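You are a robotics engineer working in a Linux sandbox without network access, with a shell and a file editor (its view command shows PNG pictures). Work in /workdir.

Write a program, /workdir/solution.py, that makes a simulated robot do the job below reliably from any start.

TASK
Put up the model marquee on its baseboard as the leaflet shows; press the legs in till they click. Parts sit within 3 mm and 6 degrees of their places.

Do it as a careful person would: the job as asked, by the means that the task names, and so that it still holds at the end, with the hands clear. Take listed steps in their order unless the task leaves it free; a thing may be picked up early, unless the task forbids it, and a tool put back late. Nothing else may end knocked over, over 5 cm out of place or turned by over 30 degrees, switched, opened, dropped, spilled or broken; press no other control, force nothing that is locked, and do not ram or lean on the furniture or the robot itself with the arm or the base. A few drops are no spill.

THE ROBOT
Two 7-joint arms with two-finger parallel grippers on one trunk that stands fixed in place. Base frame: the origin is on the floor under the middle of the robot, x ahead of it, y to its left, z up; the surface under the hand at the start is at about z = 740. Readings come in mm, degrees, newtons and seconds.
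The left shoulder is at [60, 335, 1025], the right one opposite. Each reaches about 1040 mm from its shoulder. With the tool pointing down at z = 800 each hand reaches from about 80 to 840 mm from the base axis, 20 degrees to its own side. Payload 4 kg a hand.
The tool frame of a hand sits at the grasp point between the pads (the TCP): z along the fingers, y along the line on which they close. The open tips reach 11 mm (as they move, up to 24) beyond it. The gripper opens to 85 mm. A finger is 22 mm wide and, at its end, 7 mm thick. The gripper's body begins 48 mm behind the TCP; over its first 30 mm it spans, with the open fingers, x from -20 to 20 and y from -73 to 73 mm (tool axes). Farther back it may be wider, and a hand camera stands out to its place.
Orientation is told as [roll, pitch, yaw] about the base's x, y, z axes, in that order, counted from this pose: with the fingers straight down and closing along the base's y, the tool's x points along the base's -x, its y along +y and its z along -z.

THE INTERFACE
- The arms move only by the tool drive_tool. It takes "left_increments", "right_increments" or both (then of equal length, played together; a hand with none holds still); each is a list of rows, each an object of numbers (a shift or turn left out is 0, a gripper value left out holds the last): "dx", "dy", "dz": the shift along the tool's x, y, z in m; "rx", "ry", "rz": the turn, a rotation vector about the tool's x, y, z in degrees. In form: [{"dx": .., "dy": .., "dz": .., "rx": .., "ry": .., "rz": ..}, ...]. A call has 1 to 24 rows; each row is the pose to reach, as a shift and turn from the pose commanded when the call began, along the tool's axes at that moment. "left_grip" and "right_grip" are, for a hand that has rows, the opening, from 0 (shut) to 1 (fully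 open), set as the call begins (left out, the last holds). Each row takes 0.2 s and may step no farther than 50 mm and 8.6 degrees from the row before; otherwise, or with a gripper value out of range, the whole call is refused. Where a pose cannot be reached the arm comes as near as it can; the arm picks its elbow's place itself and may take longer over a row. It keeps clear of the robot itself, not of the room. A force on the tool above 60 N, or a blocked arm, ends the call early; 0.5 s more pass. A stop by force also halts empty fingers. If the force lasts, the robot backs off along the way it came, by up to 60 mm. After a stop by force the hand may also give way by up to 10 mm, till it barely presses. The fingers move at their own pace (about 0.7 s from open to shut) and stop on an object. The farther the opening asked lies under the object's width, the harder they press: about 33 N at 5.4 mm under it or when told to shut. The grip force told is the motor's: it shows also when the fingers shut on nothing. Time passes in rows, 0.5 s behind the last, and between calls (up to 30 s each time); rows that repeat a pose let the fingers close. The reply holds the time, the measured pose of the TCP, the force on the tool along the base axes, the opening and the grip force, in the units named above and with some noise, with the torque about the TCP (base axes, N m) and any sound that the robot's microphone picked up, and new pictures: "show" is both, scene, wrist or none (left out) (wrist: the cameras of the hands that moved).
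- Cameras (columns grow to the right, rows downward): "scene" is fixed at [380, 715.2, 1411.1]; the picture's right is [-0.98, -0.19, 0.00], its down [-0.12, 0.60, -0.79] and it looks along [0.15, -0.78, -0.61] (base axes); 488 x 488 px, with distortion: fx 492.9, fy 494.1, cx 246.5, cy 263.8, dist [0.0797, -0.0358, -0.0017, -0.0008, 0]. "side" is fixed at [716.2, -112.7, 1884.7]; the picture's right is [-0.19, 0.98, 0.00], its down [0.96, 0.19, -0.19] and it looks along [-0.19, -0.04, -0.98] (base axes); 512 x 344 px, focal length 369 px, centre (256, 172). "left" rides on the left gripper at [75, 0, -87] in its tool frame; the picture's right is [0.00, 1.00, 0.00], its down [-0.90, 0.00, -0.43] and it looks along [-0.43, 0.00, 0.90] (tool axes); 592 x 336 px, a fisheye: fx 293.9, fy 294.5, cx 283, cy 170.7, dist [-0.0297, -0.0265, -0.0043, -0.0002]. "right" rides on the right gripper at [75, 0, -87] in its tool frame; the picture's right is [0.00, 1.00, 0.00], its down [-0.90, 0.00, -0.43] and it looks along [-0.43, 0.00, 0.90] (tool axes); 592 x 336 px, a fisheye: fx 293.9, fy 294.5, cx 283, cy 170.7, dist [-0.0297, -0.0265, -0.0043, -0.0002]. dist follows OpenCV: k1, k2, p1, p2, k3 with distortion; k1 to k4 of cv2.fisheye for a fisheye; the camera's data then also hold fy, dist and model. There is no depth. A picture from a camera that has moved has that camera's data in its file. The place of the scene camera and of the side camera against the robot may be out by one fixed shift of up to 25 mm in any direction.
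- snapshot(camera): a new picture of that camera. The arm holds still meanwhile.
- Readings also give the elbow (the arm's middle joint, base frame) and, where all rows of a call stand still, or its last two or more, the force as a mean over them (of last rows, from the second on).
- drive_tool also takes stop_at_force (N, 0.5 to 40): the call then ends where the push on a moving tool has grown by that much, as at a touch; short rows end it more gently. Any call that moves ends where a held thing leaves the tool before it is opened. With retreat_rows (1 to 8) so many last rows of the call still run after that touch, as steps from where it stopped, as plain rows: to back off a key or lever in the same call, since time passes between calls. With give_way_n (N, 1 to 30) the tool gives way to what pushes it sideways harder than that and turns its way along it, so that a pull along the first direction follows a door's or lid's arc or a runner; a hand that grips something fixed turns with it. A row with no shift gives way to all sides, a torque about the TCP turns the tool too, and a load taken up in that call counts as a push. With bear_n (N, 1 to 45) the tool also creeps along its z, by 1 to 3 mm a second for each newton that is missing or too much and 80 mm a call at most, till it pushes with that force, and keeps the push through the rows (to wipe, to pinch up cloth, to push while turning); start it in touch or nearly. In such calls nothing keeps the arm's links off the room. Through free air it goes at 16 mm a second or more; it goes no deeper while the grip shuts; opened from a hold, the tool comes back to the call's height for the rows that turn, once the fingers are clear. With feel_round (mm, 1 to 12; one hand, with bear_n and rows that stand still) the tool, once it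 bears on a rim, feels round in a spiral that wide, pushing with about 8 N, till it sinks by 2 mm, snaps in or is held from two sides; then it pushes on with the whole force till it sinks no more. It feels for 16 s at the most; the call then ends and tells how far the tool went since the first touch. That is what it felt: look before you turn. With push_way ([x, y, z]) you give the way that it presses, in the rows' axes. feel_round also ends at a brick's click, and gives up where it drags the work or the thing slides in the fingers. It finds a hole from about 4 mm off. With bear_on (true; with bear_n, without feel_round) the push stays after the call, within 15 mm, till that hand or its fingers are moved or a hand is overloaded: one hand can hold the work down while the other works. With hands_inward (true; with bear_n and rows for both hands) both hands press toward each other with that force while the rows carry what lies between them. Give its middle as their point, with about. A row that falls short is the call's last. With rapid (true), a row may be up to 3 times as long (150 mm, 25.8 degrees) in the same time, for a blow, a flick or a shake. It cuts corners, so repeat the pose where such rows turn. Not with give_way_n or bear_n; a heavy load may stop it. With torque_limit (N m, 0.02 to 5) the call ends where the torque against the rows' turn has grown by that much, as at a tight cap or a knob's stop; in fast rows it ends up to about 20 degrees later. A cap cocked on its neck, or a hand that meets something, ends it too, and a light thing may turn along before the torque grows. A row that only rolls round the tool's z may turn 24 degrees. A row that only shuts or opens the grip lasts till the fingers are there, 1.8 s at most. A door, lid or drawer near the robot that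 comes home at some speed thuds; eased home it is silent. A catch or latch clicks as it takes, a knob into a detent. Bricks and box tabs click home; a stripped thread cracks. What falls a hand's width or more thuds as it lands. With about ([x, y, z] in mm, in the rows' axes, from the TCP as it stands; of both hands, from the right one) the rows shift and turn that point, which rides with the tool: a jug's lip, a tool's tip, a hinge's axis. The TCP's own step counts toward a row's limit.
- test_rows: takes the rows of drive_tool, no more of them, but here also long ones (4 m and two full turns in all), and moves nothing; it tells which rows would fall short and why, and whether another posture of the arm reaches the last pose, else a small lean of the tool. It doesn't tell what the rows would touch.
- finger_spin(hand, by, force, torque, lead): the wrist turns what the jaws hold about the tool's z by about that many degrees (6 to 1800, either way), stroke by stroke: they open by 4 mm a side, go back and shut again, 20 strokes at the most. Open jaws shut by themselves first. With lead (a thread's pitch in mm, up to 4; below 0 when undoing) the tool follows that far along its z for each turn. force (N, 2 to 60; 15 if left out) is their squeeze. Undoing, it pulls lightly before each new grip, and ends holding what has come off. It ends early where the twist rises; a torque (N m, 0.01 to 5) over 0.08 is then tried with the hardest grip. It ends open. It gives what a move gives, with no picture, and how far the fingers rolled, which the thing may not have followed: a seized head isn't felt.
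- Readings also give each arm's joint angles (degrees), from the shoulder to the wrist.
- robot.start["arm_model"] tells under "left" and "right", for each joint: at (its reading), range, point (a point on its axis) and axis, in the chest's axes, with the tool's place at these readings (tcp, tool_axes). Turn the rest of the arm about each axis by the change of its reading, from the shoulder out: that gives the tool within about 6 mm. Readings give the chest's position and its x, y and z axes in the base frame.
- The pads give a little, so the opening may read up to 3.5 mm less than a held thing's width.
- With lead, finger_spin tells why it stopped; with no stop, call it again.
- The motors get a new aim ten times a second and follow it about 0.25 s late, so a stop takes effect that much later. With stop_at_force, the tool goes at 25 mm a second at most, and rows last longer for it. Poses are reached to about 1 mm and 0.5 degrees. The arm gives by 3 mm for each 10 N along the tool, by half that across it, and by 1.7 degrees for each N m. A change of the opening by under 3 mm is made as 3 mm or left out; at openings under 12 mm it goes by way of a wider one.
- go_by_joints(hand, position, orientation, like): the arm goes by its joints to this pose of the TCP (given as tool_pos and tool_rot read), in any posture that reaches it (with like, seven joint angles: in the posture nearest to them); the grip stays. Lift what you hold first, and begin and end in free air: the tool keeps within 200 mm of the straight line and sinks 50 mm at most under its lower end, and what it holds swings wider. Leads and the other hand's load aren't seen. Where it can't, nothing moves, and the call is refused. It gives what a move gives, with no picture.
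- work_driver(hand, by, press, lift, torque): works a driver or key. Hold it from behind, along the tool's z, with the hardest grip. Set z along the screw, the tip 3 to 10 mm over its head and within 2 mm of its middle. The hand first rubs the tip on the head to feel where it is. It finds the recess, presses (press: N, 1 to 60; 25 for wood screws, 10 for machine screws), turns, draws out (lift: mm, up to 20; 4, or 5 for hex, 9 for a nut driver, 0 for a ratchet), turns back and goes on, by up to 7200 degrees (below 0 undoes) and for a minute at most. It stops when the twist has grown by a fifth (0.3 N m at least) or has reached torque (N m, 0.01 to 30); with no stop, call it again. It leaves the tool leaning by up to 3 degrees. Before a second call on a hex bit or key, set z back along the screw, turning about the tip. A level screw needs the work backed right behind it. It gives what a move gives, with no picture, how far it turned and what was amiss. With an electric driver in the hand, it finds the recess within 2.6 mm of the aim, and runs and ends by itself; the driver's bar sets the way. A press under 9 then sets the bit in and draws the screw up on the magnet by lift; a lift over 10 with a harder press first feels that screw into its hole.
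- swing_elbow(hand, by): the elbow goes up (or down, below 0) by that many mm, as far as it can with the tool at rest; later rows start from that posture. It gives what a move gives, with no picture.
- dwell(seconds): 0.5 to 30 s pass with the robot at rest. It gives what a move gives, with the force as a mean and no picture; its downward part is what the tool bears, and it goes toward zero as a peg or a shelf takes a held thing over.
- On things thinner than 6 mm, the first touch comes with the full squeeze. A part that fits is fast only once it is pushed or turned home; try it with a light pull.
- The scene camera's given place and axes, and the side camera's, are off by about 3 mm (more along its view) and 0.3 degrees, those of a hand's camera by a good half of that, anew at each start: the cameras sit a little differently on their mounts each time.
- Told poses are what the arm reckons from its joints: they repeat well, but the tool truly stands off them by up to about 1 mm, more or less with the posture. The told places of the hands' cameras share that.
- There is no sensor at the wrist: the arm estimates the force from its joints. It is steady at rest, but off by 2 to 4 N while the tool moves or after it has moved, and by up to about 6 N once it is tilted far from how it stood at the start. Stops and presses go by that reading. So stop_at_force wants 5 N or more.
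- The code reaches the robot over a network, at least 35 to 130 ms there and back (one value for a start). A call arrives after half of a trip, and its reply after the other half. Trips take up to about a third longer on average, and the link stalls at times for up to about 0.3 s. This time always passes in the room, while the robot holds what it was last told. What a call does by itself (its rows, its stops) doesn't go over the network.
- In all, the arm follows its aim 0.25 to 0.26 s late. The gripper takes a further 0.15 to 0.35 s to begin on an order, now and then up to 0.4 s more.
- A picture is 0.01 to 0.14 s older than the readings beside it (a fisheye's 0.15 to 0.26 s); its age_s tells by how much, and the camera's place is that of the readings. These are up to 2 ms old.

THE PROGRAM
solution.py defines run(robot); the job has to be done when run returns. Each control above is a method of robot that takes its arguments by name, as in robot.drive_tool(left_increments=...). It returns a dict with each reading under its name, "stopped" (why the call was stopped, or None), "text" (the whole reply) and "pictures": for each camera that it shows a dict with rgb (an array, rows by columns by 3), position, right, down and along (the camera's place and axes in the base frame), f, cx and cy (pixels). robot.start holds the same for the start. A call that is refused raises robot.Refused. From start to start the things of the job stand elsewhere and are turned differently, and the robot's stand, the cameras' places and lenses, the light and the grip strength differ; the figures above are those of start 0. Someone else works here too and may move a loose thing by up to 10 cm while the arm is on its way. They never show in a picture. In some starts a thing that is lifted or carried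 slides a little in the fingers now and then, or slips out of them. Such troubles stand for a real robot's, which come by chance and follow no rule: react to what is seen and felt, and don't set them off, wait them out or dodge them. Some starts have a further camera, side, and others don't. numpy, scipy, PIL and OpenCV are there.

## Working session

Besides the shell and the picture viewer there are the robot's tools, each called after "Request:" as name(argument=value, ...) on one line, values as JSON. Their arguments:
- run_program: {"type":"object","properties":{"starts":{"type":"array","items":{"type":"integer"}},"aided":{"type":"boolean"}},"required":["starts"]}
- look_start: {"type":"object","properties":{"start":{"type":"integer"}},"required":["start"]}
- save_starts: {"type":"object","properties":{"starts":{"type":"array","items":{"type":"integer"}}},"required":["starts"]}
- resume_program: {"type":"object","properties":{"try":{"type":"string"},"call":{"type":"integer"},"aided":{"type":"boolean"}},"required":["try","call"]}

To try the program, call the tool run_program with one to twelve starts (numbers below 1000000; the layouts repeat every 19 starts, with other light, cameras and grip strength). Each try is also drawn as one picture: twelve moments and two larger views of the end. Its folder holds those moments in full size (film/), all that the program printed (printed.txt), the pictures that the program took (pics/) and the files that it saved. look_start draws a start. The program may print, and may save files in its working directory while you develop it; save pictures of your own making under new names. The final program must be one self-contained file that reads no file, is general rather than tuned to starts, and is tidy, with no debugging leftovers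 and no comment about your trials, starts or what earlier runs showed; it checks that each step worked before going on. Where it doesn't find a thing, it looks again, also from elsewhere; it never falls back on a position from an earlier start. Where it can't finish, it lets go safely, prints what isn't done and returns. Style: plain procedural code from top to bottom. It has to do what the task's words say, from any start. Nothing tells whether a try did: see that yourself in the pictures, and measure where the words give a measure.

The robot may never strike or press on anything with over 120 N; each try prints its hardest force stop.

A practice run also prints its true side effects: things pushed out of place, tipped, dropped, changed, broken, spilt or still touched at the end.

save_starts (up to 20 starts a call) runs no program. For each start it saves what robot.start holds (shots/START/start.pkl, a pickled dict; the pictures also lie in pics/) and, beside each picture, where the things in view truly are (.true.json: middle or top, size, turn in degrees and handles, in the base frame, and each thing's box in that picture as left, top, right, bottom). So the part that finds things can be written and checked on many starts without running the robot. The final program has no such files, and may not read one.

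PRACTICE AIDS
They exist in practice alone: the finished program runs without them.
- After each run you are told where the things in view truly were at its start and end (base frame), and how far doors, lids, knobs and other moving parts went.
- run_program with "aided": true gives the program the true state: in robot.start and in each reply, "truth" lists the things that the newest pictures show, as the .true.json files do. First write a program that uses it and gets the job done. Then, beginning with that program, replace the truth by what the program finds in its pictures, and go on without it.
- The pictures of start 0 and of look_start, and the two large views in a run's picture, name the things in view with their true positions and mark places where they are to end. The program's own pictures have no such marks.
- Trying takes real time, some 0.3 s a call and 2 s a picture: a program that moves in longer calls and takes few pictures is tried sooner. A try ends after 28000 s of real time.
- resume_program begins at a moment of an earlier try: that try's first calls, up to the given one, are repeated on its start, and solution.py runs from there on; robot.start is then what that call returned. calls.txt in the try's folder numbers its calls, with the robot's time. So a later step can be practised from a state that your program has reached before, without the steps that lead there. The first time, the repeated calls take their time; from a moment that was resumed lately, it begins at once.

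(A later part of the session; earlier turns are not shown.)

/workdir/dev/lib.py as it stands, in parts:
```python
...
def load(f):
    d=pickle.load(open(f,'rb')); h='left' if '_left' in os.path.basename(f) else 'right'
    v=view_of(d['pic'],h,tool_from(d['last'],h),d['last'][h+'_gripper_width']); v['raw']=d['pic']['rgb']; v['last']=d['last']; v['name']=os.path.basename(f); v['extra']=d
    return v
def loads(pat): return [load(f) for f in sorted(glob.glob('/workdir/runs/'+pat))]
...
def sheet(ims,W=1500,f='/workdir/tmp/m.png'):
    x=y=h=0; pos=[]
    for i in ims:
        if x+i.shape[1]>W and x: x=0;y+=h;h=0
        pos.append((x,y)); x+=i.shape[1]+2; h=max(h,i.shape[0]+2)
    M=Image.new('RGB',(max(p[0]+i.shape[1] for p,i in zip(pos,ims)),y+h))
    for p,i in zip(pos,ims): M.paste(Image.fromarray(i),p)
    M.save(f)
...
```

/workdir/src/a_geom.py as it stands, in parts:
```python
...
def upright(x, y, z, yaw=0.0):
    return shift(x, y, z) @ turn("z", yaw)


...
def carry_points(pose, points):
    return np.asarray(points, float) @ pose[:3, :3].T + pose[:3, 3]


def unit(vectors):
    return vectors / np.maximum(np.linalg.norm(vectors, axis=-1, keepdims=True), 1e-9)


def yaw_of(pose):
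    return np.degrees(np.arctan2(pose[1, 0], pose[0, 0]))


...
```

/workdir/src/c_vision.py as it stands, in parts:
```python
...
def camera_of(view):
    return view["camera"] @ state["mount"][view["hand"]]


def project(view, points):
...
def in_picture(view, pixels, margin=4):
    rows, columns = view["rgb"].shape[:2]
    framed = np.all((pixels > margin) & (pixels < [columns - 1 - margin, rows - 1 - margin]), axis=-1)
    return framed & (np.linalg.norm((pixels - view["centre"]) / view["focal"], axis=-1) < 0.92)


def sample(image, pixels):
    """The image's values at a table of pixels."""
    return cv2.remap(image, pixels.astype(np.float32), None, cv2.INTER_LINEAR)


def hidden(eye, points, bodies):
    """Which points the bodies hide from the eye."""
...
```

Request:
run_program(starts=[0,1,3,4,5,6,8,10,11,13,16,18], aided=true)

```text
start 0: the program ran to its end; ended at 23 s after 12 calls; force stops 0; side effects: none; picture: runs/004_start0/film.png
truly, at the start (base frame, mm): model baseboard middle [654.0, -25.0, 757.0], turned -90.0 degrees; roof truss middle [717.0, 297.0, 792.0], turned -68.0 degrees; roof truss middle [738.0, 246.0, 792.0], turned -68.0 degrees; roof truss middle [758.0, 195.0, 792.0], turned -68.0 degrees; roof rail middle [430.0, -67.0, 760.0], turned -95.0 degrees; roof rail middle [463.0, -70.0, 760.0], turned -95.0 degrees; roof rail middle [496.0, -73.0, 760.0], turned -95.0 degrees; ball finial middle [381.0, -26.0, 755.0], turned 26.0 degrees; ball finial middle [451.0, -424.0, 755.0], turned -66.0 degrees; ball finial middle [531.0, -281.0, 755.0], turned 31.0 degrees; striped roof bay middle [654.0, -269.0, 780.0], turned -104.0 degrees; striped roof bay middle [741.0, -488.0, 780.0], turned -168.0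 degrees; marquee leg middle [486.0, 228.0, 800.0], turned -94.0 degrees; marquee leg middle [483.0, 178.0, 800.0], turned -94.0 degrees; marquee leg middle [479.0, 128.0, 800.0], turned -94.0 degrees; marquee leg middle [437.0, 232.0, 800.0], turned -94.0 degrees
truly, at the end (base frame, mm): model baseboard middle [654.0, -25.0, 757.0], turned -90.0 degrees; roof truss middle [717.0, 297.0, 792.0], turned -68.0 degrees; roof truss middle [738.0, 246.0, 792.0], turned -68.0 degrees; roof truss middle [758.0, 195.0, 792.0], turned -68.0 degrees; roof rail middle [430.0, -67.0, 760.0], turned -95.0 degrees; roof rail middle [463.0, -70.0, 760.0], turned -95.0 degrees; roof rail middle [496.0, -73.0, 760.0], turned -95.0 degrees; ball finial middle [381.0, -26.0, 755.0], turned 26.0 degrees; ball finial middle [451.0, -424.0, 755.0], turned -66.0 degrees; ball finial middle [531.0, -281.0, 755.0], turned 31.0 degrees; striped roof bay middle [654.0, -269.0, 780.0], turned -104.0 degrees; striped roof bay middle [741.0, -488.0, 780.0], turned -168.0 degrees; marquee leg middle [486.0, 228.0, 800.0], turned -94.0 degrees; marquee leg middle [483.0, 178.0, 800.0], turned -94.0 degrees; marquee leg middle [479.0, 128.0, 800.0], turned -94.0 degrees; marquee leg middle [437.0, 232.0, 800.0], turned -94.0 degrees
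[0] left [ -4.   17.6 -38.9  86.7  11.2  79.6 144.4] [-16.  22. -60.  87.  19.  82. 135.]
[1] left [-37.4  24.5 -59.   81.4  20.6  85.7 159.4] [-37.  22. -58.  83.  18.  85. 160.] 2.2
[1] right [ -7.6  18.7 -43.8  88.2  13.1  78.4 142.7] [-17.  22. -60.  89.  19.  80. 135.]
[2] right [-37.2  24.5 -59.2  81.3  20.9  85.8 158.9] [-37.  22. -58.  82.  19.  85. 159.] 4.3

start 1: the program ran to its end; ended at 23 s after 12 calls; force stops 0; side effects: none; picture: runs/004_start1/film.png
truly, at the start (base frame, mm): model baseboard middle [643.0, -87.0, 757.0], turned -99.0 degrees; roof truss middle [664.0, 255.0, 792.0], turned -72.0 degrees; roof truss middle [681.0, 203.0, 792.0], turned -72.0 degrees; roof truss middle [698.0, 150.0, 792.0], turned -72.0 degrees; roof rail middle [405.0, -111.0, 760.0], turned -94.0 degrees; roof rail middle [438.0, -114.0, 760.0], turned -94.0 degrees; roof rail middle [471.0, -116.0, 760.0], turned -94.0 degrees; ball finial middle [485.0, -470.0, 755.0], turned 164.0 degrees; ball finial middle [463.0, -381.0, 755.0], turned -36.0 degrees; ball finial middle [446.0, -325.0, 755.0], turned -89.0 degrees; striped roof bay middle [690.0, -338.0, 780.0], turned -77.0 degrees; striped roof bay middle [691.0, -599.0, 780.0], turned 85.0 degrees; marquee leg middle [465.0, 246.0, 800.0], turned -82.0 degrees; marquee leg middle [472.0, 196.0, 800.0], turned -82.0 degrees; marquee leg middle [479.0, 147.0, 800.0], turned -82.0 degrees; marquee leg middle [415.0, 239.0, 800.0], turned -82.0 degrees
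truly, at the end (base frame, mm): model baseboard middle [643.0, -87.0, 757.0], turned -99.0 degrees; roof truss middle [664.0, 255.0, 792.0], turned -72.0 degrees; roof truss middle [681.0, 203.0, 792.0], turned -72.0 degrees; roof truss middle [698.0, 150.0, 792.0], turned -72.0 degrees; roof rail middle [405.0, -111.0, 760.0], turned -94.0 degrees; roof rail middle [438.0, -114.0, 760.0], turned -94.0 degrees; roof rail middle [471.0, -116.0, 760.0], turned -94.0 degrees; ball finial middle [485.0, -470.0, 755.0], turned 164.0 degrees; ball finial middle [463.0, -381.0, 755.0], turned -36.0 degrees; ball finial middle [446.0, -325.0, 755.0], turned -89.0 degrees; striped roof bay middle [690.0, -338.0, 780.0], turned -77.0 degrees; striped roof bay middle [691.0, -599.0, 780.0], turned 85.0 degrees; marquee leg middle [465.0, 246.0, 800.0], turned -82.0 degrees; marquee leg middle [472.0, 196.0, 800.0], turned -82.0 degrees; marquee leg middle [479.0, 147.0, 800.0], turned -82.0 degrees; marquee leg middle [415.0, 239.0, 800.0], turned -82.0 degrees
[0] left [  2.5  24.6 -41.3  83.1  16.2  78.4 135.5] [ -3.  26. -51.  84.  20.  80. 131.]
[1] left [-37.2  24.4 -59.   81.2  20.7  85.8 159.2] [-37.  22. -58.  83.  19.  85. 160.] 2.5
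[1] right [-34.6  30.3 -73.4  80.5  28.9  89.9 143.7] [-29.  22. -57.  81.  19.  86. 152.]
[2] right [-36.   23.6 -56.5  81.3  19.5  85.4 160.3] [-36.  22. -57.  82.  19.  86. 160.] 4.2

start 3: the program ran to its end; ended at 38 s after 12 calls; force stops 0; side effects: none; picture: runs/004_start3/film.png
truly, at the start (base frame, mm): model baseboard middle [599.0, -23.0, 757.0], turned -94.0 degrees; roof truss middle [694.0, 316.0, 792.0], turned -83.0 degrees; roof truss middle [701.0, 261.0, 792.0], turned -83.0 degrees; roof truss middle [707.0, 206.0, 792.0], turned -83.0 degrees; roof rail middle [385.0, -5.0, 760.0], turned -88.0 degrees; roof rail middle [418.0, -4.0, 760.0], turned -88.0 degrees; roof rail middle [451.0, -3.0, 760.0], turned -88.0 degrees; ball finial middle [401.0, -269.0, 755.0], turned -110.0 degrees; ball finial middle [396.0, -198.0, 755.0], turned -15.0 degrees; ball finial middle [363.0, -306.0, 755.0], turned -101.0 degrees; striped roof bay middle [737.0, -297.0, 780.0], turned 4.0 degrees; striped roof bay middle [530.0, -411.0, 780.0], turned -88.0 degrees; marquee leg middle [434.0, 300.0, 800.0], turned -73.0 degrees; marquee leg middle [449.0, 252.0, 800.0], turned -73.0 degrees; marquee leg middle [463.0, 205.0, 800.0], turned -73.0 degrees; marquee leg middle [386.0, 285.0, 800.0], turned -73.0 degrees
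truly, at the end (base frame, mm): model baseboard middle [599.0, -23.0, 757.0], turned -94.0 degrees; roof truss middle [694.0, 316.0, 792.0], turned -83.0 degrees; roof truss middle [701.0, 261.0, 792.0], turned -83.0 degrees; roof truss middle [707.0, 206.0, 792.0], turned -83.0 degrees; roof rail middle [385.0, -5.0, 760.0], turned -88.0 degrees; roof rail middle [418.0, -4.0, 760.0], turned -88.0 degrees; roof rail middle [451.0, -3.0, 760.0], turned -88.0 degrees; ball finial middle [401.0, -269.0, 755.0], turned -110.0 degrees; ball finial middle [396.0, -198.0, 755.0], turned -15.0 degrees; ball finial middle [363.0, -306.0, 755.0], turned -101.0 degrees; striped roof bay middle [737.0, -297.0, 780.0], turned 4.0 degrees; striped roof bay middle [530.0, -411.0, 780.0], turned -88.0 degrees; marquee leg middle [434.0, 300.0, 800.0], turned -73.0 degrees; marquee leg middle [449.0, 252.0, 800.0], turned -73.0 degrees; marquee leg middle [463.0, 205.0, 800.0], turned -73.0 degrees; marquee leg middle [386.0, 285.0, 800.0], turned -73.0 degrees
[0] left [  28.1   25.7   48.3   84.8  -19.3   78.1 -158.7] [-34.  27. -50.  84.  21.  78. 163.]
[1] left [-36.9  24.5 -58.8  81.1  20.7  86.  158.7] [-37.  22. -58.  83.  19.  85. 159.] 16.7
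[1] right [ -0.4  31.8 -36.1  78.4  18.7  75.8 143.9] [ -3.  33. -43.  79.  22.  77. 140.]
[2] right [-37.3  24.3 -59.   81.4  20.6  85.6 159.2] [-37.  22. -58.  83.  19.  85. 160.] 19.1

start 4: the program ran to its end; ended at 38 s after 12 calls; force stops 0; side effects: none; picture: runs/004_start4/film.png
truly, at the start (base frame, mm): model baseboard middle [680.0, -145.0, 757.0], turned -92.0 degrees; roof truss middle [695.0, 219.0, 792.0], turned -105.0 degrees; roof truss middle [681.0, 166.0, 792.0], turned -105.0 degrees; roof truss middle [667.0, 113.0, 792.0], turned -105.0 degrees; roof rail middle [438.0, -159.0, 760.0], turned -103.0 degrees; roof rail middle [470.0, -167.0, 760.0], turned -103.0 degrees; roof rail middle [502.0, -174.0, 760.0], turned -103.0 degrees; ball finial middle [711.0, -429.0, 755.0], turned 28.0 degrees; ball finial middle [409.0, -381.0, 755.0], turned -148.0 degrees; ball finial middle [475.0, -326.0, 755.0], turned -169.0 degrees; striped roof bay middle [590.0, -381.0, 780.0], turned -95.0 degrees; striped roof bay middle [567.0, -551.0, 780.0], turned -162.0 degrees; marquee leg middle [519.0, 139.0, 800.0], turned -93.0 degrees; marquee leg middle [516.0, 89.0, 800.0], turned -93.0 degrees; marquee leg middle [514.0, 39.0, 800.0], turned -93.0 degrees; marquee leg middle [469.0, 141.0, 800.0], turned -93.0 degrees
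truly, at the end (base frame, mm): model baseboard middle [680.0, -145.0, 757.0], turned -92.0 degrees; roof truss middle [695.0, 219.0, 792.0], turned -105.0 degrees; roof truss middle [681.0, 166.0, 792.0], turned -105.0 degrees; roof truss middle [667.0, 113.0, 792.0], turned -105.0 degrees; roof rail middle [438.0, -159.0, 760.0], turned -103.0 degrees; roof rail middle [470.0, -167.0, 760.0], turned -103.0 degrees; roof rail middle [502.0, -174.0, 760.0], turned -103.0 degrees; ball finial middle [711.0, -429.0, 755.0], turned 28.0 degrees; ball finial middle [409.0, -381.0, 755.0], turned -148.0 degrees; ball finial middle [475.0, -326.0, 755.0], turned -169.0 degrees; striped roof bay middle [590.0, -381.0, 780.0], turned -95.0 degrees; striped roof bay middle [567.0, -551.0, 780.0], turned -162.0 degrees; marquee leg middle [519.0, 139.0, 800.0], turned -93.0 degrees; marquee leg middle [516.0, 89.0, 800.0], turned -93.0 degrees; marquee leg middle [514.0, 39.0, 800.0], turned -93.0 degrees; marquee leg middle [469.0, 141.0, 800.0], turned -93.0 degrees
[0] left [ 19.5  35.3 -20.6  54.1  11.8  92.2 144. ] [ 14.  37. -36.  54.  21.  94. 138.]
[1] left [-37.1  24.4 -59.1  81.3  20.8  86.  158.8] [-37.  22. -58.  83.  19.  86. 159.] 3.3
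[1] right [  32.    32.8   65.4   83.2  -29.9   82.9 -146.5] [-36.  28. -48.  82.  21.  79. 167.]
[2] right [-36.7  24.4 -58.3  81.1  20.4  86.  159.1] [-37.  22. -58.  83.  18.  86. 159.] 19.3

start 5: the program ran to its end; ended at 30 s after 12 calls; force stops 0; side effects: none; picture: runs/004_start5/film.png
truly, at the start (base frame, mm): model baseboard middle [558.0, 5.0, 757.0], turned -91.0 degrees; roof truss middle [594.0, 344.0, 792.0], turned -105.0 degrees; roof truss middle [580.0, 291.0, 792.0], turned -105.0 degrees; roof truss middle [566.0, 238.0, 792.0], turned -105.0 degrees; roof rail middle [331.0, 15.0, 760.0], turned -99.0 degrees; roof rail middle [364.0, 10.0, 760.0], turned -99.0 degrees; roof rail middle [397.0, 5.0, 760.0], turned -99.0 degrees; ball finial middle [705.0, -243.0, 755.0], turned 58.0 degrees; ball finial middle [426.0, -336.0, 755.0], turned 133.0 degrees; ball finial middle [508.0, -470.0, 755.0], turned 4.0 degrees; striped roof bay middle [535.0, -226.0, 780.0], turned 87.0 degrees; striped roof bay middle [597.0, -386.0, 780.0], turned 83.0 degrees; marquee leg middle [373.0, 350.0, 800.0], turned -98.0 degrees; marquee leg middle [366.0, 300.0, 800.0], turned -98.0 degrees; marquee leg middle [359.0, 251.0, 800.0], turned -98.0 degrees; marquee leg middle [323.0, 356.0, 800.0], turned -98.0 degrees
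truly, at the end (base frame, mm): model baseboard middle [558.0, 5.0, 757.0], turned -91.0 degrees; roof truss middle [594.0, 344.0, 792.0], turned -105.0 degrees; roof truss middle [580.0, 291.0, 792.0], turned -105.0 degrees; roof truss middle [566.0, 238.0, 792.0], turned -105.0 degrees; roof rail middle [331.0, 15.0, 760.0], turned -99.0 degrees; roof rail middle [364.0, 10.0, 760.0], turned -99.0 degrees; roof rail middle [397.0, 5.0, 760.0], turned -99.0 degrees; ball finial middle [705.0, -243.0, 755.0], turned 58.0 degrees; ball finial middle [426.0, -336.0, 755.0], turned 133.0 degrees; ball finial middle [508.0, -470.0, 755.0], turned 4.0 degrees; striped roof bay middle [535.0, -226.0, 780.0], turned 87.0 degrees; striped roof bay middle [597.0, -386.0, 780.0], turned 83.0 degrees; marquee leg middle [373.0, 350.0, 800.0], turned -98.0 degrees; marquee leg middle [366.0, 300.0, 800.0], turned -98.0 degrees; marquee leg middle [359.0, 251.0, 800.0], turned -98.0 degrees; marquee leg middle [323.0, 356.0, 800.0], turned -98.0 degrees
[0] left [137.3 -48.4  82.7  94.2  47.9  92.6 124.7] [-33.  24. -58.  93.  21.  75. 151.]
[1] left [-36.8  24.2 -58.4  81.3  20.5  85.7 159.3] [-39.  22. -59.  83.  19.  85. 161.] 8.4
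[1] right [ 14.5  21.7 -23.9  79.8   8.7  80.3 141.7] [ -1.  26. -50.  80.  20.  83. 131.]
[2] right [-37.   24.5 -58.8  81.1  20.6  86.  159.4] [-37.  22. -58.  83.  18.  86. 160.] 11.5

start 6: the program ran to its end; ended at 23 s after 12 calls; force stops 0; side effects: none; picture: runs/004_start6/film.png
truly, at the start (base frame, mm): model baseboard middle [563.0, -83.0, 757.0], turned -86.0 degrees; roof truss middle [545.0, 256.0, 792.0], turned -72.0 degrees; roof truss middle [562.0, 203.0, 792.0], turned -72.0 degrees; roof truss middle [579.0, 151.0, 792.0], turned -72.0 degrees; roof rail middle [309.0, -57.0, 760.0], turned -86.0 degrees; roof rail middle [342.0, -55.0, 760.0], turned -86.0 degrees; roof rail middle [375.0, -53.0, 760.0], turned -86.0 degrees; ball finial middle [317.0, -257.0, 755.0], turned 44.0 degrees; ball finial middle [396.0, -401.0, 755.0], turned 33.0 degrees; ball finial middle [395.0, -236.0, 755.0], turned 75.0 degrees; striped roof bay middle [506.0, -323.0, 780.0], turned -90.0 degrees; striped roof bay middle [447.0, -556.0, 780.0], turned 177.0 degrees; marquee leg middle [391.0, 240.0, 800.0], turned -84.0 degrees; marquee leg middle [396.0, 191.0, 800.0], turned -84.0 degrees; marquee leg middle [400.0, 141.0, 800.0], turned -84.0 degrees; marquee leg middle [341.0, 236.0, 800.0], turned -84.0 degrees
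truly, at the end (base frame, mm): model baseboard middle [563.0, -83.0, 757.0], turned -86.0 degrees; roof truss middle [545.0, 256.0, 792.0], turned -72.0 degrees; roof truss middle [562.0, 203.0, 792.0], turned -72.0 degrees; roof truss middle [579.0, 151.0, 792.0], turned -72.0 degrees; roof rail middle [309.0, -57.0, 760.0], turned -86.0 degrees; roof rail middle [342.0, -55.0, 760.0], turned -86.0 degrees; roof rail middle [375.0, -53.0, 760.0], turned -86.0 degrees; ball finial middle [317.0, -257.0, 755.0], turned 44.0 degrees; ball finial middle [396.0, -401.0, 755.0], turned 33.0 degrees; ball finial middle [395.0, -236.0, 755.0], turned 75.0 degrees; striped roof bay middle [506.0, -323.0, 780.0], turned -90.0 degrees; striped roof bay middle [447.0, -556.0, 780.0], turned 177.0 degrees; marquee leg middle [391.0, 240.0, 800.0], turned -84.0 degrees; marquee leg middle [396.0, 191.0, 800.0], turned -84.0 degrees; marquee leg middle [400.0, 141.0, 800.0], turned -84.0 degrees; marquee leg middle [341.0, 236.0, 800.0], turned -84.0 degrees
[0] left [  4.6  27.8 -26.   73.8  11.9  81.  150. ] [ -5.  30. -44.  74.  21.  83. 142.]
[1] left [-37.3  24.4 -59.3  81.5  21.1  85.7 158.7] [-37.  22. -58.  83.  19.  85. 159.] 2.6
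[1] right [-33.8  36.6 -77.2  86.6  35.7  85.1 136.1] [-25.  25. -54.  87.  20.  78. 149.]
[2] right [-35.7  23.7 -56.4  81.1  19.5  85.7 160.2] [-36.  23. -57.  82.  19.  86. 160.] 4.6

start 8: the program ran to its end; ended at 29 s after 12 calls; force stops 0; side effects: none; picture: runs/004_start8/film.png
truly, at the start (base frame, mm): model baseboard middle [684.0, -47.0, 757.0], turned -79.0 degrees; roof truss middle [639.0, 317.0, 792.0], turned -81.0 degrees; roof truss middle [647.0, 263.0, 792.0], turned -81.0 degrees; roof truss middle [656.0, 209.0, 792.0], turned -81.0 degrees; roof rail middle [456.0, -15.0, 760.0], turned -89.0 degrees; roof rail middle [489.0, -15.0, 760.0], turned -89.0 degrees; roof rail middle [522.0, -14.0, 760.0], turned -89.0 degrees; ball finial middle [815.0, -250.0, 755.0], turned 180.0 degrees; ball finial middle [423.0, -215.0, 755.0], turned -94.0 degrees; ball finial middle [650.0, -414.0, 755.0], turned 60.0 degrees; striped roof bay middle [635.0, -285.0, 780.0], turned -90.0 degrees; striped roof bay middle [534.0, -499.0, 780.0], turned 7.0 degrees; marquee leg middle [483.0, 288.0, 800.0], turned -101.0 degrees; marquee leg middle [474.0, 239.0, 800.0], turned -101.0 degrees; marquee leg middle [465.0, 190.0, 800.0], turned -101.0 degrees; marquee leg middle [434.0, 298.0, 800.0], turned -101.0 degrees
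truly, at the end (base frame, mm): model baseboard middle [684.0, -47.0, 757.0], turned -79.0 degrees; roof truss middle [639.0, 317.0, 792.0], turned -81.0 degrees; roof truss middle [647.0, 263.0, 792.0], turned -81.0 degrees; roof truss middle [656.0, 209.0, 792.0], turned -81.0 degrees; roof rail middle [456.0, -15.0, 760.0], turned -89.0 degrees; roof rail middle [489.0, -15.0, 760.0], turned -89.0 degrees; roof rail middle [522.0, -14.0, 760.0], turned -89.0 degrees; ball finial middle [815.0, -250.0, 755.0], turned 180.0 degrees; ball finial middle [423.0, -215.0, 755.0], turned -94.0 degrees; ball finial middle [650.0, -414.0, 755.0], turned 60.0 degrees; striped roof bay middle [635.0, -285.0, 780.0], turned -90.0 degrees; striped roof bay middle [534.0, -499.0, 780.0], turned 7.0 degrees; marquee leg middle [483.0, 288.0, 800.0], turned -101.0 degrees; marquee leg middle [474.0, 239.0, 800.0], turned -101.0 degrees; marquee leg middle [465.0, 190.0, 800.0], turned -101.0 degrees; marquee leg middle [434.0, 298.0, 800.0], turned -101.0 degrees
[0] left [136.1 -46.4  81.4  91.6  46.   95.1 126.8] [-36.  22. -61.  91.  20.  78. 153.]
[1] left [-36.5  24.4 -58.3  81.1  20.7  86.1 159. ] [-39.  22. -59.  83.  19.  86. 160.] 8.4
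[1] right [  3.1  33.8 -35.8  74.6  19.6  77.7 141.6] [  1.  34. -41.  75.  22.  79. 139.]
[2] right [-37.3  24.4 -58.9  81.4  20.6  85.7 159. ] [-37.  22. -58.  83.  18.  85. 159.] 10.9

start 10: the program ran to its end; ended at 22 s after 12 calls; force stops 0; side effects: none; picture: runs/004_start10/film.png
truly, at the start (base frame, mm): model baseboard middle [625.0, -45.0, 757.0], turned 98.0 degrees; roof truss middle [627.0, 296.0, 792.0], turned -79.0 degrees; roof truss middle [637.0, 242.0, 792.0], turned -79.0 degrees; roof truss middle [647.0, 188.0, 792.0], turned -79.0 degrees; roof rail middle [381.0, -31.0, 760.0], turned -77.0 degrees; roof rail middle [413.0, -24.0, 760.0], turned -77.0 degrees; roof rail middle [445.0, -17.0, 760.0], turned -77.0 degrees; ball finial middle [408.0, -203.0, 755.0], turned 169.0 degrees; ball finial middle [348.0, -252.0, 755.0], turned -148.0 degrees; ball finial middle [380.0, -491.0, 755.0], turned 35.0 degrees; striped roof bay middle [710.0, -370.0, 780.0], turned 2.0 degrees; striped roof bay middle [564.0, -354.0, 780.0], turned 14.0 degrees; marquee leg middle [421.0, 264.0, 800.0], turned -80.0 degrees; marquee leg middle [430.0, 215.0, 800.0], turned -80.0 degrees; marquee leg middle [438.0, 166.0, 800.0], turned -80.0 degrees; marquee leg middle [372.0, 256.0, 800.0], turned -80.0 degrees
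truly, at the end (base frame, mm): model baseboard middle [625.0, -45.0, 757.0], turned 98.0 degrees; roof truss middle [627.0, 296.0, 792.0], turned -79.0 degrees; roof truss middle [637.0, 242.0, 792.0], turned -79.0 degrees; roof truss middle [647.0, 188.0, 792.0], turned -79.0 degrees; roof rail middle [381.0, -31.0, 760.0], turned -77.0 degrees; roof rail middle [413.0, -24.0, 760.0], turned -77.0 degrees; roof rail middle [445.0, -17.0, 760.0], turned -77.0 degrees; ball finial middle [408.0, -203.0, 755.0], turned 169.0 degrees; ball finial middle [348.0, -252.0, 755.0], turned -148.0 degrees; ball finial middle [380.0, -491.0, 755.0], turned 35.0 degrees; striped roof bay middle [710.0, -370.0, 780.0], turned 2.0 degrees; striped roof bay middle [564.0, -354.0, 780.0], turned 14.0 degrees; marquee leg middle [421.0, 264.0, 800.0], turned -80.0 degrees; marquee leg middle [430.0, 215.0, 800.0], turned -80.0 degrees; marquee leg middle [438.0, 166.0, 800.0], turned -80.0 degrees; marquee leg middle [372.0, 256.0, 800.0], turned -80.0 degrees
[0] left [-30.2  23.7 -57.8  83.3  20.   84.  152.4] [-30.  22. -58.  84.  19.  84. 152.]
[1] left [-36.7  24.  -57.7  81.4  20.1  85.6 159.6] [-37.  22. -57.  82.  19.  85. 160.] 1.2
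[1] right [-15.1  28.4 -49.7  79.1  21.4  82.1 146. ] [-15.  27. -49.  80.  20.  82. 146.]
[2] right [-37.4  24.4 -59.2  81.5  20.8  85.6 159.1] [-37.  22. -58.  83.  19.  85. 160.] 3.0

start 11: the program ran to its end; ended at 38 s after 12 calls; force stops 0; side effects: none; picture: runs/004_start11/film.png
truly, at the start (base frame, mm): model baseboard middle [525.0, -50.0, 757.0], turned -89.0 degrees; roof truss middle [570.0, 283.0, 792.0], turned -112.0 degrees; roof truss middle [549.0, 232.0, 792.0], turned -112.0 degrees; roof truss middle [529.0, 181.0, 792.0], turned -112.0 degrees; roof rail middle [262.0, -64.0, 760.0], turned -93.0 degrees; roof rail middle [295.0, -65.0, 760.0], turned -93.0 degrees; roof rail middle [328.0, -67.0, 760.0], turned -93.0 degrees; ball finial middle [338.0, -269.0, 755.0], turned 3.0 degrees; ball finial middle [380.0, -52.0, 755.0], turned 127.0 degrees; ball finial middle [297.0, -272.0, 755.0], turned -15.0 degrees; striped roof bay middle [465.0, -300.0, 780.0], turned 76.0 degrees; striped roof bay middle [458.0, -549.0, 780.0], turned 143.0 degrees; marquee leg middle [328.0, 232.0, 800.0], turned -93.0 degrees; marquee leg middle [326.0, 182.0, 800.0], turned -93.0 degrees; marquee leg middle [324.0, 132.0, 800.0], turned -93.0 degrees; marquee leg middle [279.0, 234.0, 800.0], turned -93.0 degrees
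truly, at the end (base frame, mm): model baseboard middle [525.0, -50.0, 757.0], turned -89.0 degrees; roof truss middle [570.0, 283.0, 792.0], turned -112.0 degrees; roof truss middle [549.0, 232.0, 792.0], turned -112.0 degrees; roof truss middle [529.0, 181.0, 792.0], turned -112.0 degrees; roof rail middle [262.0, -64.0, 760.0], turned -93.0 degrees; roof rail middle [295.0, -65.0, 760.0], turned -93.0 degrees; roof rail middle [328.0, -67.0, 760.0], turned -93.0 degrees; ball finial middle [338.0, -269.0, 755.0], turned 3.0 degrees; ball finial middle [380.0, -52.0, 755.0], turned 127.0 degrees; ball finial middle [297.0, -272.0, 755.0], turned -15.0 degrees; striped roof bay middle [465.0, -300.0, 780.0], turned 76.0 degrees; striped roof bay middle [458.0, -549.0, 780.0], turned 143.0 degrees; marquee leg middle [328.0, 232.0, 800.0], turned -93.0 degrees; marquee leg middle [326.0, 182.0, 800.0], turned -93.0 degrees; marquee leg middle [324.0, 132.0, 800.0], turned -93.0 degrees; marquee leg middle [279.0, 234.0, 800.0], turned -93.0 degrees
[0] left [  37.9   30.7   63.7   86.5  -27.8   80.  -152.7] [-33.  27. -50.  86.  21.  77. 161.]
[1] left [-36.9  24.3 -58.8  81.3  20.8  85.9 159. ] [-38.  22. -59.  83.  19.  85. 159.] 16.4
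[1] right [  7.9  23.4 -33.1  83.1  12.8  77.2 138.3] [ -2.  26. -51.  84.  21.  80. 130.]
[2] right [-37.1  24.5 -58.9  81.1  20.6  85.9 159.2] [-37.  22. -58.  83.  18.  86. 160.] 19.2

start 13: the program ran to its end; ended at 24 s after 12 calls; force stops 0; side effects: none; picture: runs/004_start13/film.png
truly, at the start (base frame, mm): model baseboard middle [509.0, -103.0, 757.0], turned -91.0 degrees; roof truss middle [592.0, 215.0, 792.0], turned -79.0 degrees; roof truss middle [603.0, 161.0, 792.0], turned -79.0 degrees; roof truss middle [614.0, 107.0, 792.0], turned -79.0 degrees; roof rail middle [272.0, -104.0, 760.0], turned -83.0 degrees; roof rail middle [305.0, -100.0, 760.0], turned -83.0 degrees; roof rail middle [338.0, -96.0, 760.0], turned -83.0 degrees; ball finial middle [331.0, -256.0, 755.0], turned 24.0 degrees; ball finial middle [352.0, -423.0, 755.0], turned -13.0 degrees; ball finial middle [352.0, -339.0, 755.0], turned 88.0 degrees; striped roof bay middle [506.0, -346.0, 780.0], turned -76.0 degrees; striped roof bay middle [473.0, -571.0, 780.0], turned -10.0 degrees; marquee leg middle [323.0, 199.0, 800.0], turned -77.0 degrees; marquee leg middle [334.0, 150.0, 800.0], turned -77.0 degrees; marquee leg middle [346.0, 102.0, 800.0], turned -77.0 degrees; marquee leg middle [274.0, 187.0, 800.0], turned -77.0 degrees
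truly, at the end (base frame, mm): model baseboard middle [509.0, -103.0, 757.0], turned -91.0 degrees; roof truss middle [592.0, 215.0, 792.0], turned -79.0 degrees; roof truss middle [603.0, 161.0, 792.0], turned -79.0 degrees; roof truss middle [614.0, 107.0, 792.0], turned -79.0 degrees; roof rail middle [272.0, -104.0, 760.0], turned -83.0 degrees; roof rail middle [305.0, -100.0, 760.0], turned -83.0 degrees; roof rail middle [338.0, -96.0, 760.0], turned -83.0 degrees; ball finial middle [331.0, -256.0, 755.0], turned 24.0 degrees; ball finial middle [352.0, -423.0, 755.0], turned -13.0 degrees; ball finial middle [352.0, -339.0, 755.0], turned 88.0 degrees; striped roof bay middle [506.0, -346.0, 780.0], turned -76.0 degrees; striped roof bay middle [473.0, -571.0, 780.0], turned -10.0 degrees; marquee leg middle [323.0, 199.0, 800.0], turned -77.0 degrees; marquee leg middle [334.0, 150.0, 800.0], turned -77.0 degrees; marquee leg middle [346.0, 102.0, 800.0], turned -77.0 degrees; marquee leg middle [274.0, 187.0, 800.0], turned -77.0 degrees
[0] left [ 19.6  24.1 -21.6  74.6   8.7  82.9 139.4] [  6.  28. -47.  75.  20.  85. 129.]
[1] left [-37.1  24.5 -59.1  81.3  20.9  85.9 159. ] [-37.  22. -58.  83.  19.  85. 160.] 3.3
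[1] right [-43.3  38.9 -85.8  92.3  38.9  85.6 135.1] [-36.  23. -60.  93.  20.  76. 153.]
[2] right [-35.6  23.5 -56.1  81.3  19.4  85.5 160.3] [-36.  23. -57.  82.  19.  86. 160.] 5.4

start 16: the program ran to its end; ended at 24 s after 12 calls; force stops 0; side effects: none; picture: runs/004_start16/film.png
truly, at the start (base frame, mm): model baseboard middle [592.0, 33.0, 757.0], turned -92.0 degrees; roof truss middle [597.0, 388.0, 792.0], turned -61.0 degrees; roof truss middle [624.0, 340.0, 792.0], turned -61.0 degrees; roof truss middle [651.0, 292.0, 792.0], turned -61.0 degrees; roof rail middle [358.0, 22.0, 760.0], turned -89.0 degrees; roof rail middle [391.0, 23.0, 760.0], turned -89.0 degrees; roof rail middle [424.0, 23.0, 760.0], turned -89.0 degrees; ball finial middle [388.0, -243.0, 755.0], turned -162.0 degrees; ball finial middle [371.0, -149.0, 755.0], turned 64.0 degrees; ball finial middle [482.0, -329.0, 755.0], turned -131.0 degrees; striped roof bay middle [606.0, -215.0, 780.0], turned 98.0 degrees; striped roof bay middle [679.0, -413.0, 780.0], turned -47.0 degrees; marquee leg middle [411.0, 340.0, 800.0], turned -81.0 degrees; marquee leg middle [420.0, 291.0, 800.0], turned -81.0 degrees; marquee leg middle [428.0, 242.0, 800.0], turned -81.0 degrees; marquee leg middle [362.0, 332.0, 800.0], turned -81.0 degrees
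truly, at the end (base frame, mm): model baseboard middle [592.0, 33.0, 757.0], turned -92.0 degrees; roof truss middle [597.0, 388.0, 792.0], turned -61.0 degrees; roof truss middle [624.0, 340.0, 792.0], turned -61.0 degrees; roof truss middle [651.0, 292.0, 792.0], turned -61.0 degrees; roof rail middle [358.0, 22.0, 760.0], turned -89.0 degrees; roof rail middle [391.0, 23.0, 760.0], turned -89.0 degrees; roof rail middle [424.0, 23.0, 760.0], turned -89.0 degrees; ball finial middle [388.0, -243.0, 755.0], turned -162.0 degrees; ball finial middle [371.0, -149.0, 755.0], turned 64.0 degrees; ball finial middle [482.0, -329.0, 755.0], turned -131.0 degrees; striped roof bay middle [606.0, -215.0, 780.0], turned 98.0 degrees; striped roof bay middle [679.0, -413.0, 780.0], turned -47.0 degrees; marquee leg middle [411.0, 340.0, 800.0], turned -81.0 degrees; marquee leg middle [420.0, 291.0, 800.0], turned -81.0 degrees; marquee leg middle [428.0, 242.0, 800.0], turned -81.0 degrees; marquee leg middle [362.0, 332.0, 800.0], turned -81.0 degrees
[0] left [-32.   27.1 -60.1  91.6  24.2  75.5 148.4] [-30.  24. -57.  92.  21.  75. 150.]
[1] left [-36.1  23.5 -56.6  81.4  19.6  85.3 160.1] [-37.  22. -57.  82.  19.  85. 160.] 1.4
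[1] right [ 22.8  23.7 -17.5  71.1   7.   86.2 140.6] [  8.  28. -46.  71.  20.  89. 129.]
[2] right [-37.2  24.4 -58.9  81.3  20.8  85.8 159.1] [-38.  22. -58.  83.  19.  85. 159.] 4.8

start 18: the program ran to its end; ended at 24 s after 12 calls; force stops 0; side effects: none; picture: runs/004_start18/film.png
truly, at the start (base frame, mm): model baseboard middle [576.0, 52.0, 757.0], turned 105.0 degrees; roof truss middle [576.0, 407.0, 792.0], turned -78.0 degrees; roof truss middle [587.0, 353.0, 792.0], turned -78.0 degrees; roof truss middle [598.0, 299.0, 792.0], turned -78.0 degrees; roof rail middle [313.0, 101.0, 760.0], turned -94.0 degrees; roof rail middle [346.0, 99.0, 760.0], turned -94.0 degrees; roof rail middle [379.0, 97.0, 760.0], turned -94.0 degrees; ball finial middle [364.0, -245.0, 755.0], turned 134.0 degrees; ball finial middle [360.0, -353.0, 755.0], turned 8.0 degrees; ball finial middle [445.0, -339.0, 755.0], turned 116.0 degrees; striped roof bay middle [584.0, -210.0, 780.0], turned -85.0 degrees; striped roof bay middle [592.0, -389.0, 780.0], turned -96.0 degrees; marquee leg middle [415.0, 389.0, 800.0], turned -98.0 degrees; marquee leg middle [408.0, 339.0, 800.0], turned -98.0 degrees; marquee leg middle [401.0, 290.0, 800.0], turned -98.0 degrees; marquee leg middle [366.0, 396.0, 800.0], turned -98.0 degrees
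truly, at the end (base frame, mm): model baseboard middle [576.0, 52.0, 757.0], turned 105.0 degrees; roof truss middle [576.0, 407.0, 792.0], turned -78.0 degrees; roof truss middle [587.0, 353.0, 792.0], turned -78.0 degrees; roof truss middle [598.0, 299.0, 792.0], turned -78.0 degrees; roof rail middle [313.0, 101.0, 760.0], turned -94.0 degrees; roof rail middle [346.0, 99.0, 760.0], turned -94.0 degrees; roof rail middle [379.0, 97.0, 760.0], turned -94.0 degrees; ball finial middle [364.0, -245.0, 755.0], turned 134.0 degrees; ball finial middle [360.0, -353.0, 755.0], turned 8.0 degrees; ball finial middle [445.0, -339.0, 755.0], turned 116.0 degrees; striped roof bay middle [584.0, -210.0, 780.0], turned -85.0 degrees; striped roof bay middle [592.0, -389.0, 780.0], turned -96.0 degrees; marquee leg middle [415.0, 389.0, 800.0], turned -98.0 degrees; marquee leg middle [408.0, 339.0, 800.0], turned -98.0 degrees; marquee leg middle [401.0, 290.0, 800.0], turned -98.0 degrees; marquee leg middle [366.0, 396.0, 800.0], turned -98.0 degrees
[0] left [-42.1  41.8 -72.5  86.2  39.9  81.4 147.9] [-32.  30. -47.  87.  22.  73. 162.]
[1] left [-35.9  23.4 -56.6  81.6  19.7  85.2 160. ] [-36.  22. -57.  82.  19.  85. 159.] 1.8
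[1] right [ 17.6  23.8 -22.8  78.4   9.1  79.6 139.7] [  4.  28. -48.  79.  20.  82. 129.]
[2] right [-36.8  24.5 -58.9  81.2  20.9  86.1 159. ] [-37.  22. -58.  83.  19.  86. 159.] 5.1
```

```bash
cd /workdir/dev; cat > f1.py <<'E'
from lib import *
def balanced(rgb):
    hsv=cv2.cvtColor(rgb/255,cv2.COLOR_RGB2HSV)
    m=(np.abs(hsv[...,0]-180)<40)&(hsv[...,1]>.2)&(hsv[...,2]>.2)
    t=np.median(rgb[m],0)
    return rgb*(np.array([80,140,130])/t).astype(np.float32),t
ims=[]
for s in (0,4,8,10,16,18):
    V=loads(f'004_start{s}/s*.pkl')
    Y,X=np.meshgrid(np.arange(600,-760,-2.5),np.arange(1080,180,-2.5)); P=np.stack([X,Y,0*X+755],-1)
    acc=0;W=1e-9; ts=[]
    for v in V:
        px=project(v,P); b,t=balanced(v['rgb']); ts.append(t.round())
        e=camera_of(v)[:3,3]
        w=in_picture(v,px)*~hidden(e,P.reshape(-1,3),[{'pose':v['tool'],'shape':v['gripper']}]).reshape(X.shape)*(unit(e-P)[...,2]**40)
        acc=acc+sample(b,px)*w[...,None];W=W*1+w[...,None]*1
    print(s,*ts)
    ims.append(np.clip(acc/np.maximum(W-1e-9,1e-30),0,255).astype(np.uint8))
sheet(ims,1700)
E
python3 f1.py
```

```text
0 [ 70. 112.  99.] [ 90. 145. 129.] [ 90. 137. 122.] [ 86. 132. 117.]
4 [ 93. 140. 123.] [ 97. 145. 129.] [ 99. 146. 128.] [104. 151. 134.]
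8 [ 87. 146. 144.] [101. 167. 167.] [ 90. 148. 140.] [107. 173. 165.]
10 [ 77. 122. 109.] [ 86. 135. 122.] [ 83. 131. 121.] [ 92. 143. 134.]
16 [ 63. 103.  94.] [ 70. 114. 105.] [ 83. 132. 120.] [ 89. 140. 129.]
18 [ 83. 139. 130.] [ 96. 159. 151.] [100. 162. 152.] [ 99. 156. 147.]
```

View /workdir/tmp/m.png

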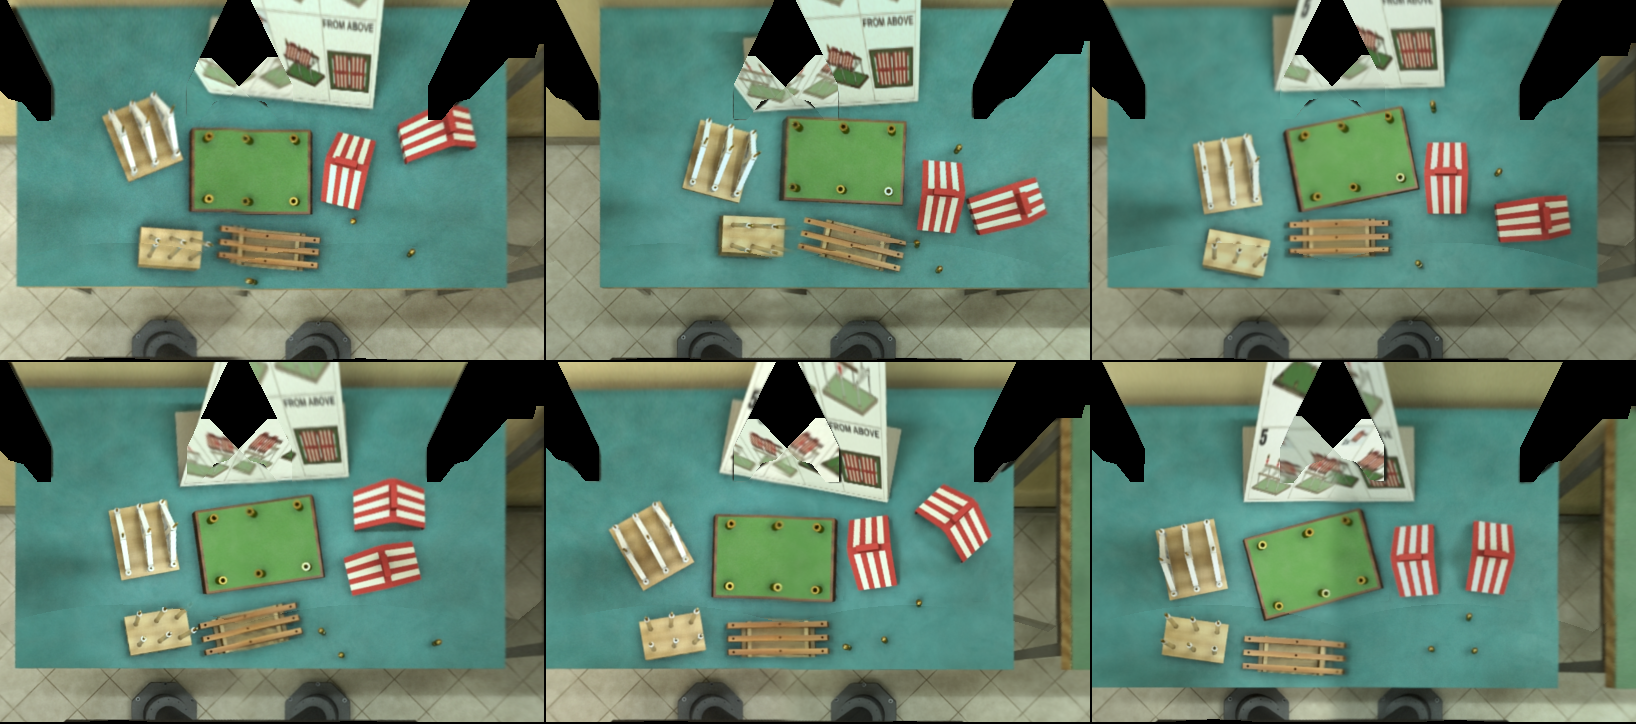

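```bash
cd /workdir/dev; cat >> lib.py <<'E'
def truth(s):
    th={}
    for f in glob.glob(f'/workdir/shots/{s%19}/pics/*.true.json'):
        for t in json.load(open(f))['things']: th[(t['name'],tuple(t['centre']))]=t
    out={}
    for t in th.values():
        k={'model baseboard':'board','roof truss':'truss','roof rail':'rail','ball finial':'finial','striped roof bay':'bay','marquee leg':'leg'}[t['name']]
        out.setdefault(k,[]).append(upright(*t['centre'][:2],t['foot_top_z'][0],t['yaw']+90*(k=='truss')))
    for k in('truss','rail'):
        out[k+' rack']=[upright(*np.mean([p[:2,3] for p in out[k]],0),740,yaw_of(out[k][0]))]
    P=np.array([p[:2,3] for p in out['leg']]); D=np.linalg.norm(P[:,None]-P,axis=2); i,j=np.unravel_index(D.argmax(),D.shape)
    out['leg rack']=[upright(*(P[i]+P[j])/2,740,yaw_of(out['leg'][0]))]
    return out
E
cat > f2.py <<'E'
from lib import *
def balanced(rgb):
    hsv=cv2.cvtColor(rgb/255,cv2.COLOR_RGB2HSV)
    m=(np.abs(hsv[...,0]-180)<40)&(hsv[...,1]>.2)&(hsv[...,2]>.2)
    t=np.median(rgb[m],0)
    return rgb*(np.array([88,140,128])/t).astype(np.float32),t
PT={'lawn':('board',[(x,y,18) for x in(-80,-40,40,80) for y in(-40,0,40)]),'rim':('board',[(x,y,18) for x in(-80,-40,40,80) for y in(-101,101)]),'rail':('rail',[(x,0,10) for x in(-90,-50,50,90)]),
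'legrack':('leg rack',[(x,y,30) for x in(-68,-25,25,68) for y in(-38,0,38)]),'trussrack':('truss rack',[(x,y,10) for x in(-85,85) for y in(-27,27)]),'truss':('truss',[(x,0,61-abs(x)*.55) for x in(-50,-30,30,50)]),
'red':('bay',[(x,y,42) for x in(-41,-14,14,41) for y in(-48,48)]),'cream':('bay',[(x,y,42) for x in(-27.5,0,27.5) for y in(-48,48)]),'ball':('finial',[(x,y,23) for x in(-3,0,3) for y in(-3,0,3)]),'table':('finial',[(x,y,0) for x in(-25,25) for y in(-25,25)])}
R={k:[] for k in PT}
for d in glob.glob('../runs/004_*'):
    s=int(d.split('start')[1]); T=truth(s)
    for v in loads(f'004_start{s}/s*.pkl'):
        hsv=cv2.cvtColor(balanced(v['rgb'])[0]/255,cv2.COLOR_RGB2HSV); hsv[...,0]=(hsv[...,0]+60)%360-60
        for k,(kind,pts) in PT.items():
            for p in T[kind]:
                P=carry_points(p,pts); px=project(v,P); e=camera_of(v)[:3,3]
                ok=in_picture(v,px)&(unit(e-P)[:,2]>.85)&(px[:,1]<200)
                R[k]+=list(hsv[px[ok,1].round().astype(int),px[ok,0].round().astype(int)])
for k in R: print(k,len(R[k]),*np.percentile(R[k],[5,25,50,75,95],axis=0).T)
V7=loads('002*/s*.pkl')
for v,c in zip(V7,pickle.load(open('cams.pkl','rb'))[0]): v['camera']=c
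from scipy.optimize import least_squares
def tri(obs): 
    f=lambda P:np.concatenate([project(V7[i-1],P)-((769-x)/1.3,(436-y)/1.3) for i,x,y in obs]); r=least_squares(f,[800,0,850]); print(r.x,r.fun); return r.x
a=tri([(6,316,407),(5,1077-769,268),(3,971-769,700-436),(1,894-769,1130-872)]); b=tri([(3,1439-769,714-436),(1,1353-769,1160-872),(4,647,837-436)]); c=tri([(6,308,40),(2,117,1-872+945)][:1]+[(4,192,503-436)]);print(np.linalg.norm(a-b),np.linalg.norm(a-c))
E
python3 f2.py
```

```text
lawn 62 [95.63 96.37 97.01 97.6  98.71] [0.44 0.45 0.46 0.47 0.48] [0.6  0.62 0.64 0.66 0.68]
rim 35 [26.19 28.86 33.06 39.94 70.87] [0.35 0.39 0.43 0.44 0.47] [0.47 0.53 0.57 0.61 0.63]
rail 78 [27.55 28.36 29.66 30.95 32.96] [0.45 0.49 0.51 0.54 0.58] [0.7  0.74 0.77 0.8  0.85]
legrack 135 [34.77 36.88 37.95 41.4  53.54] [0.24 0.35 0.39 0.42 0.47] [0.73 0.82 0.87 0.91 0.98]
trussrack 41 [34.35 35.95 37.   40.45 43.88] [0.3  0.36 0.38 0.41 0.45] [0.8  0.86 0.88 0.92 0.96]
truss 125 [ 31.33  35.71  41.83 147.24 218.75] [0.01 0.05 0.08 0.11 0.15] [0.9  0.95 1.   1.05 1.11]
red 134 [4.12 4.62 5.05 5.91 7.05] [0.64 0.68 0.7  0.71 0.72] [0.68 0.76 0.79 0.83 0.87]
cream 102 [ 43.1   46.85  51.81  91.65 192.95] [0.03 0.08 0.12 0.16 0.21] [0.82 0.87 0.9  0.98 1.02]
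ball 291 [36.92 42.35 44.89 47.81 69.95] [0.32 0.48 0.56 0.62 0.74] [0.34 0.45 0.56 0.67 0.82]
table 138 [162.07 165.45 166.58 167.64 168.73] [0.32 0.35 0.36 0.37 0.39] [0.48 0.55 0.57 0.59 0.62]
[761.56 146.11 746.54] [-0.6  -0.34  0.68  0.55  0.21  0.16 -0.5  -0.49]
[ 736.19 -274.53  745.53] [-0.06 -0.14  0.23 -0.02 -0.25  0.16]
[ 906.34  136.49 1004.78] [-0.32 -3.47  0.83  3.83]
421.40837655680605 296.2187760082159
```

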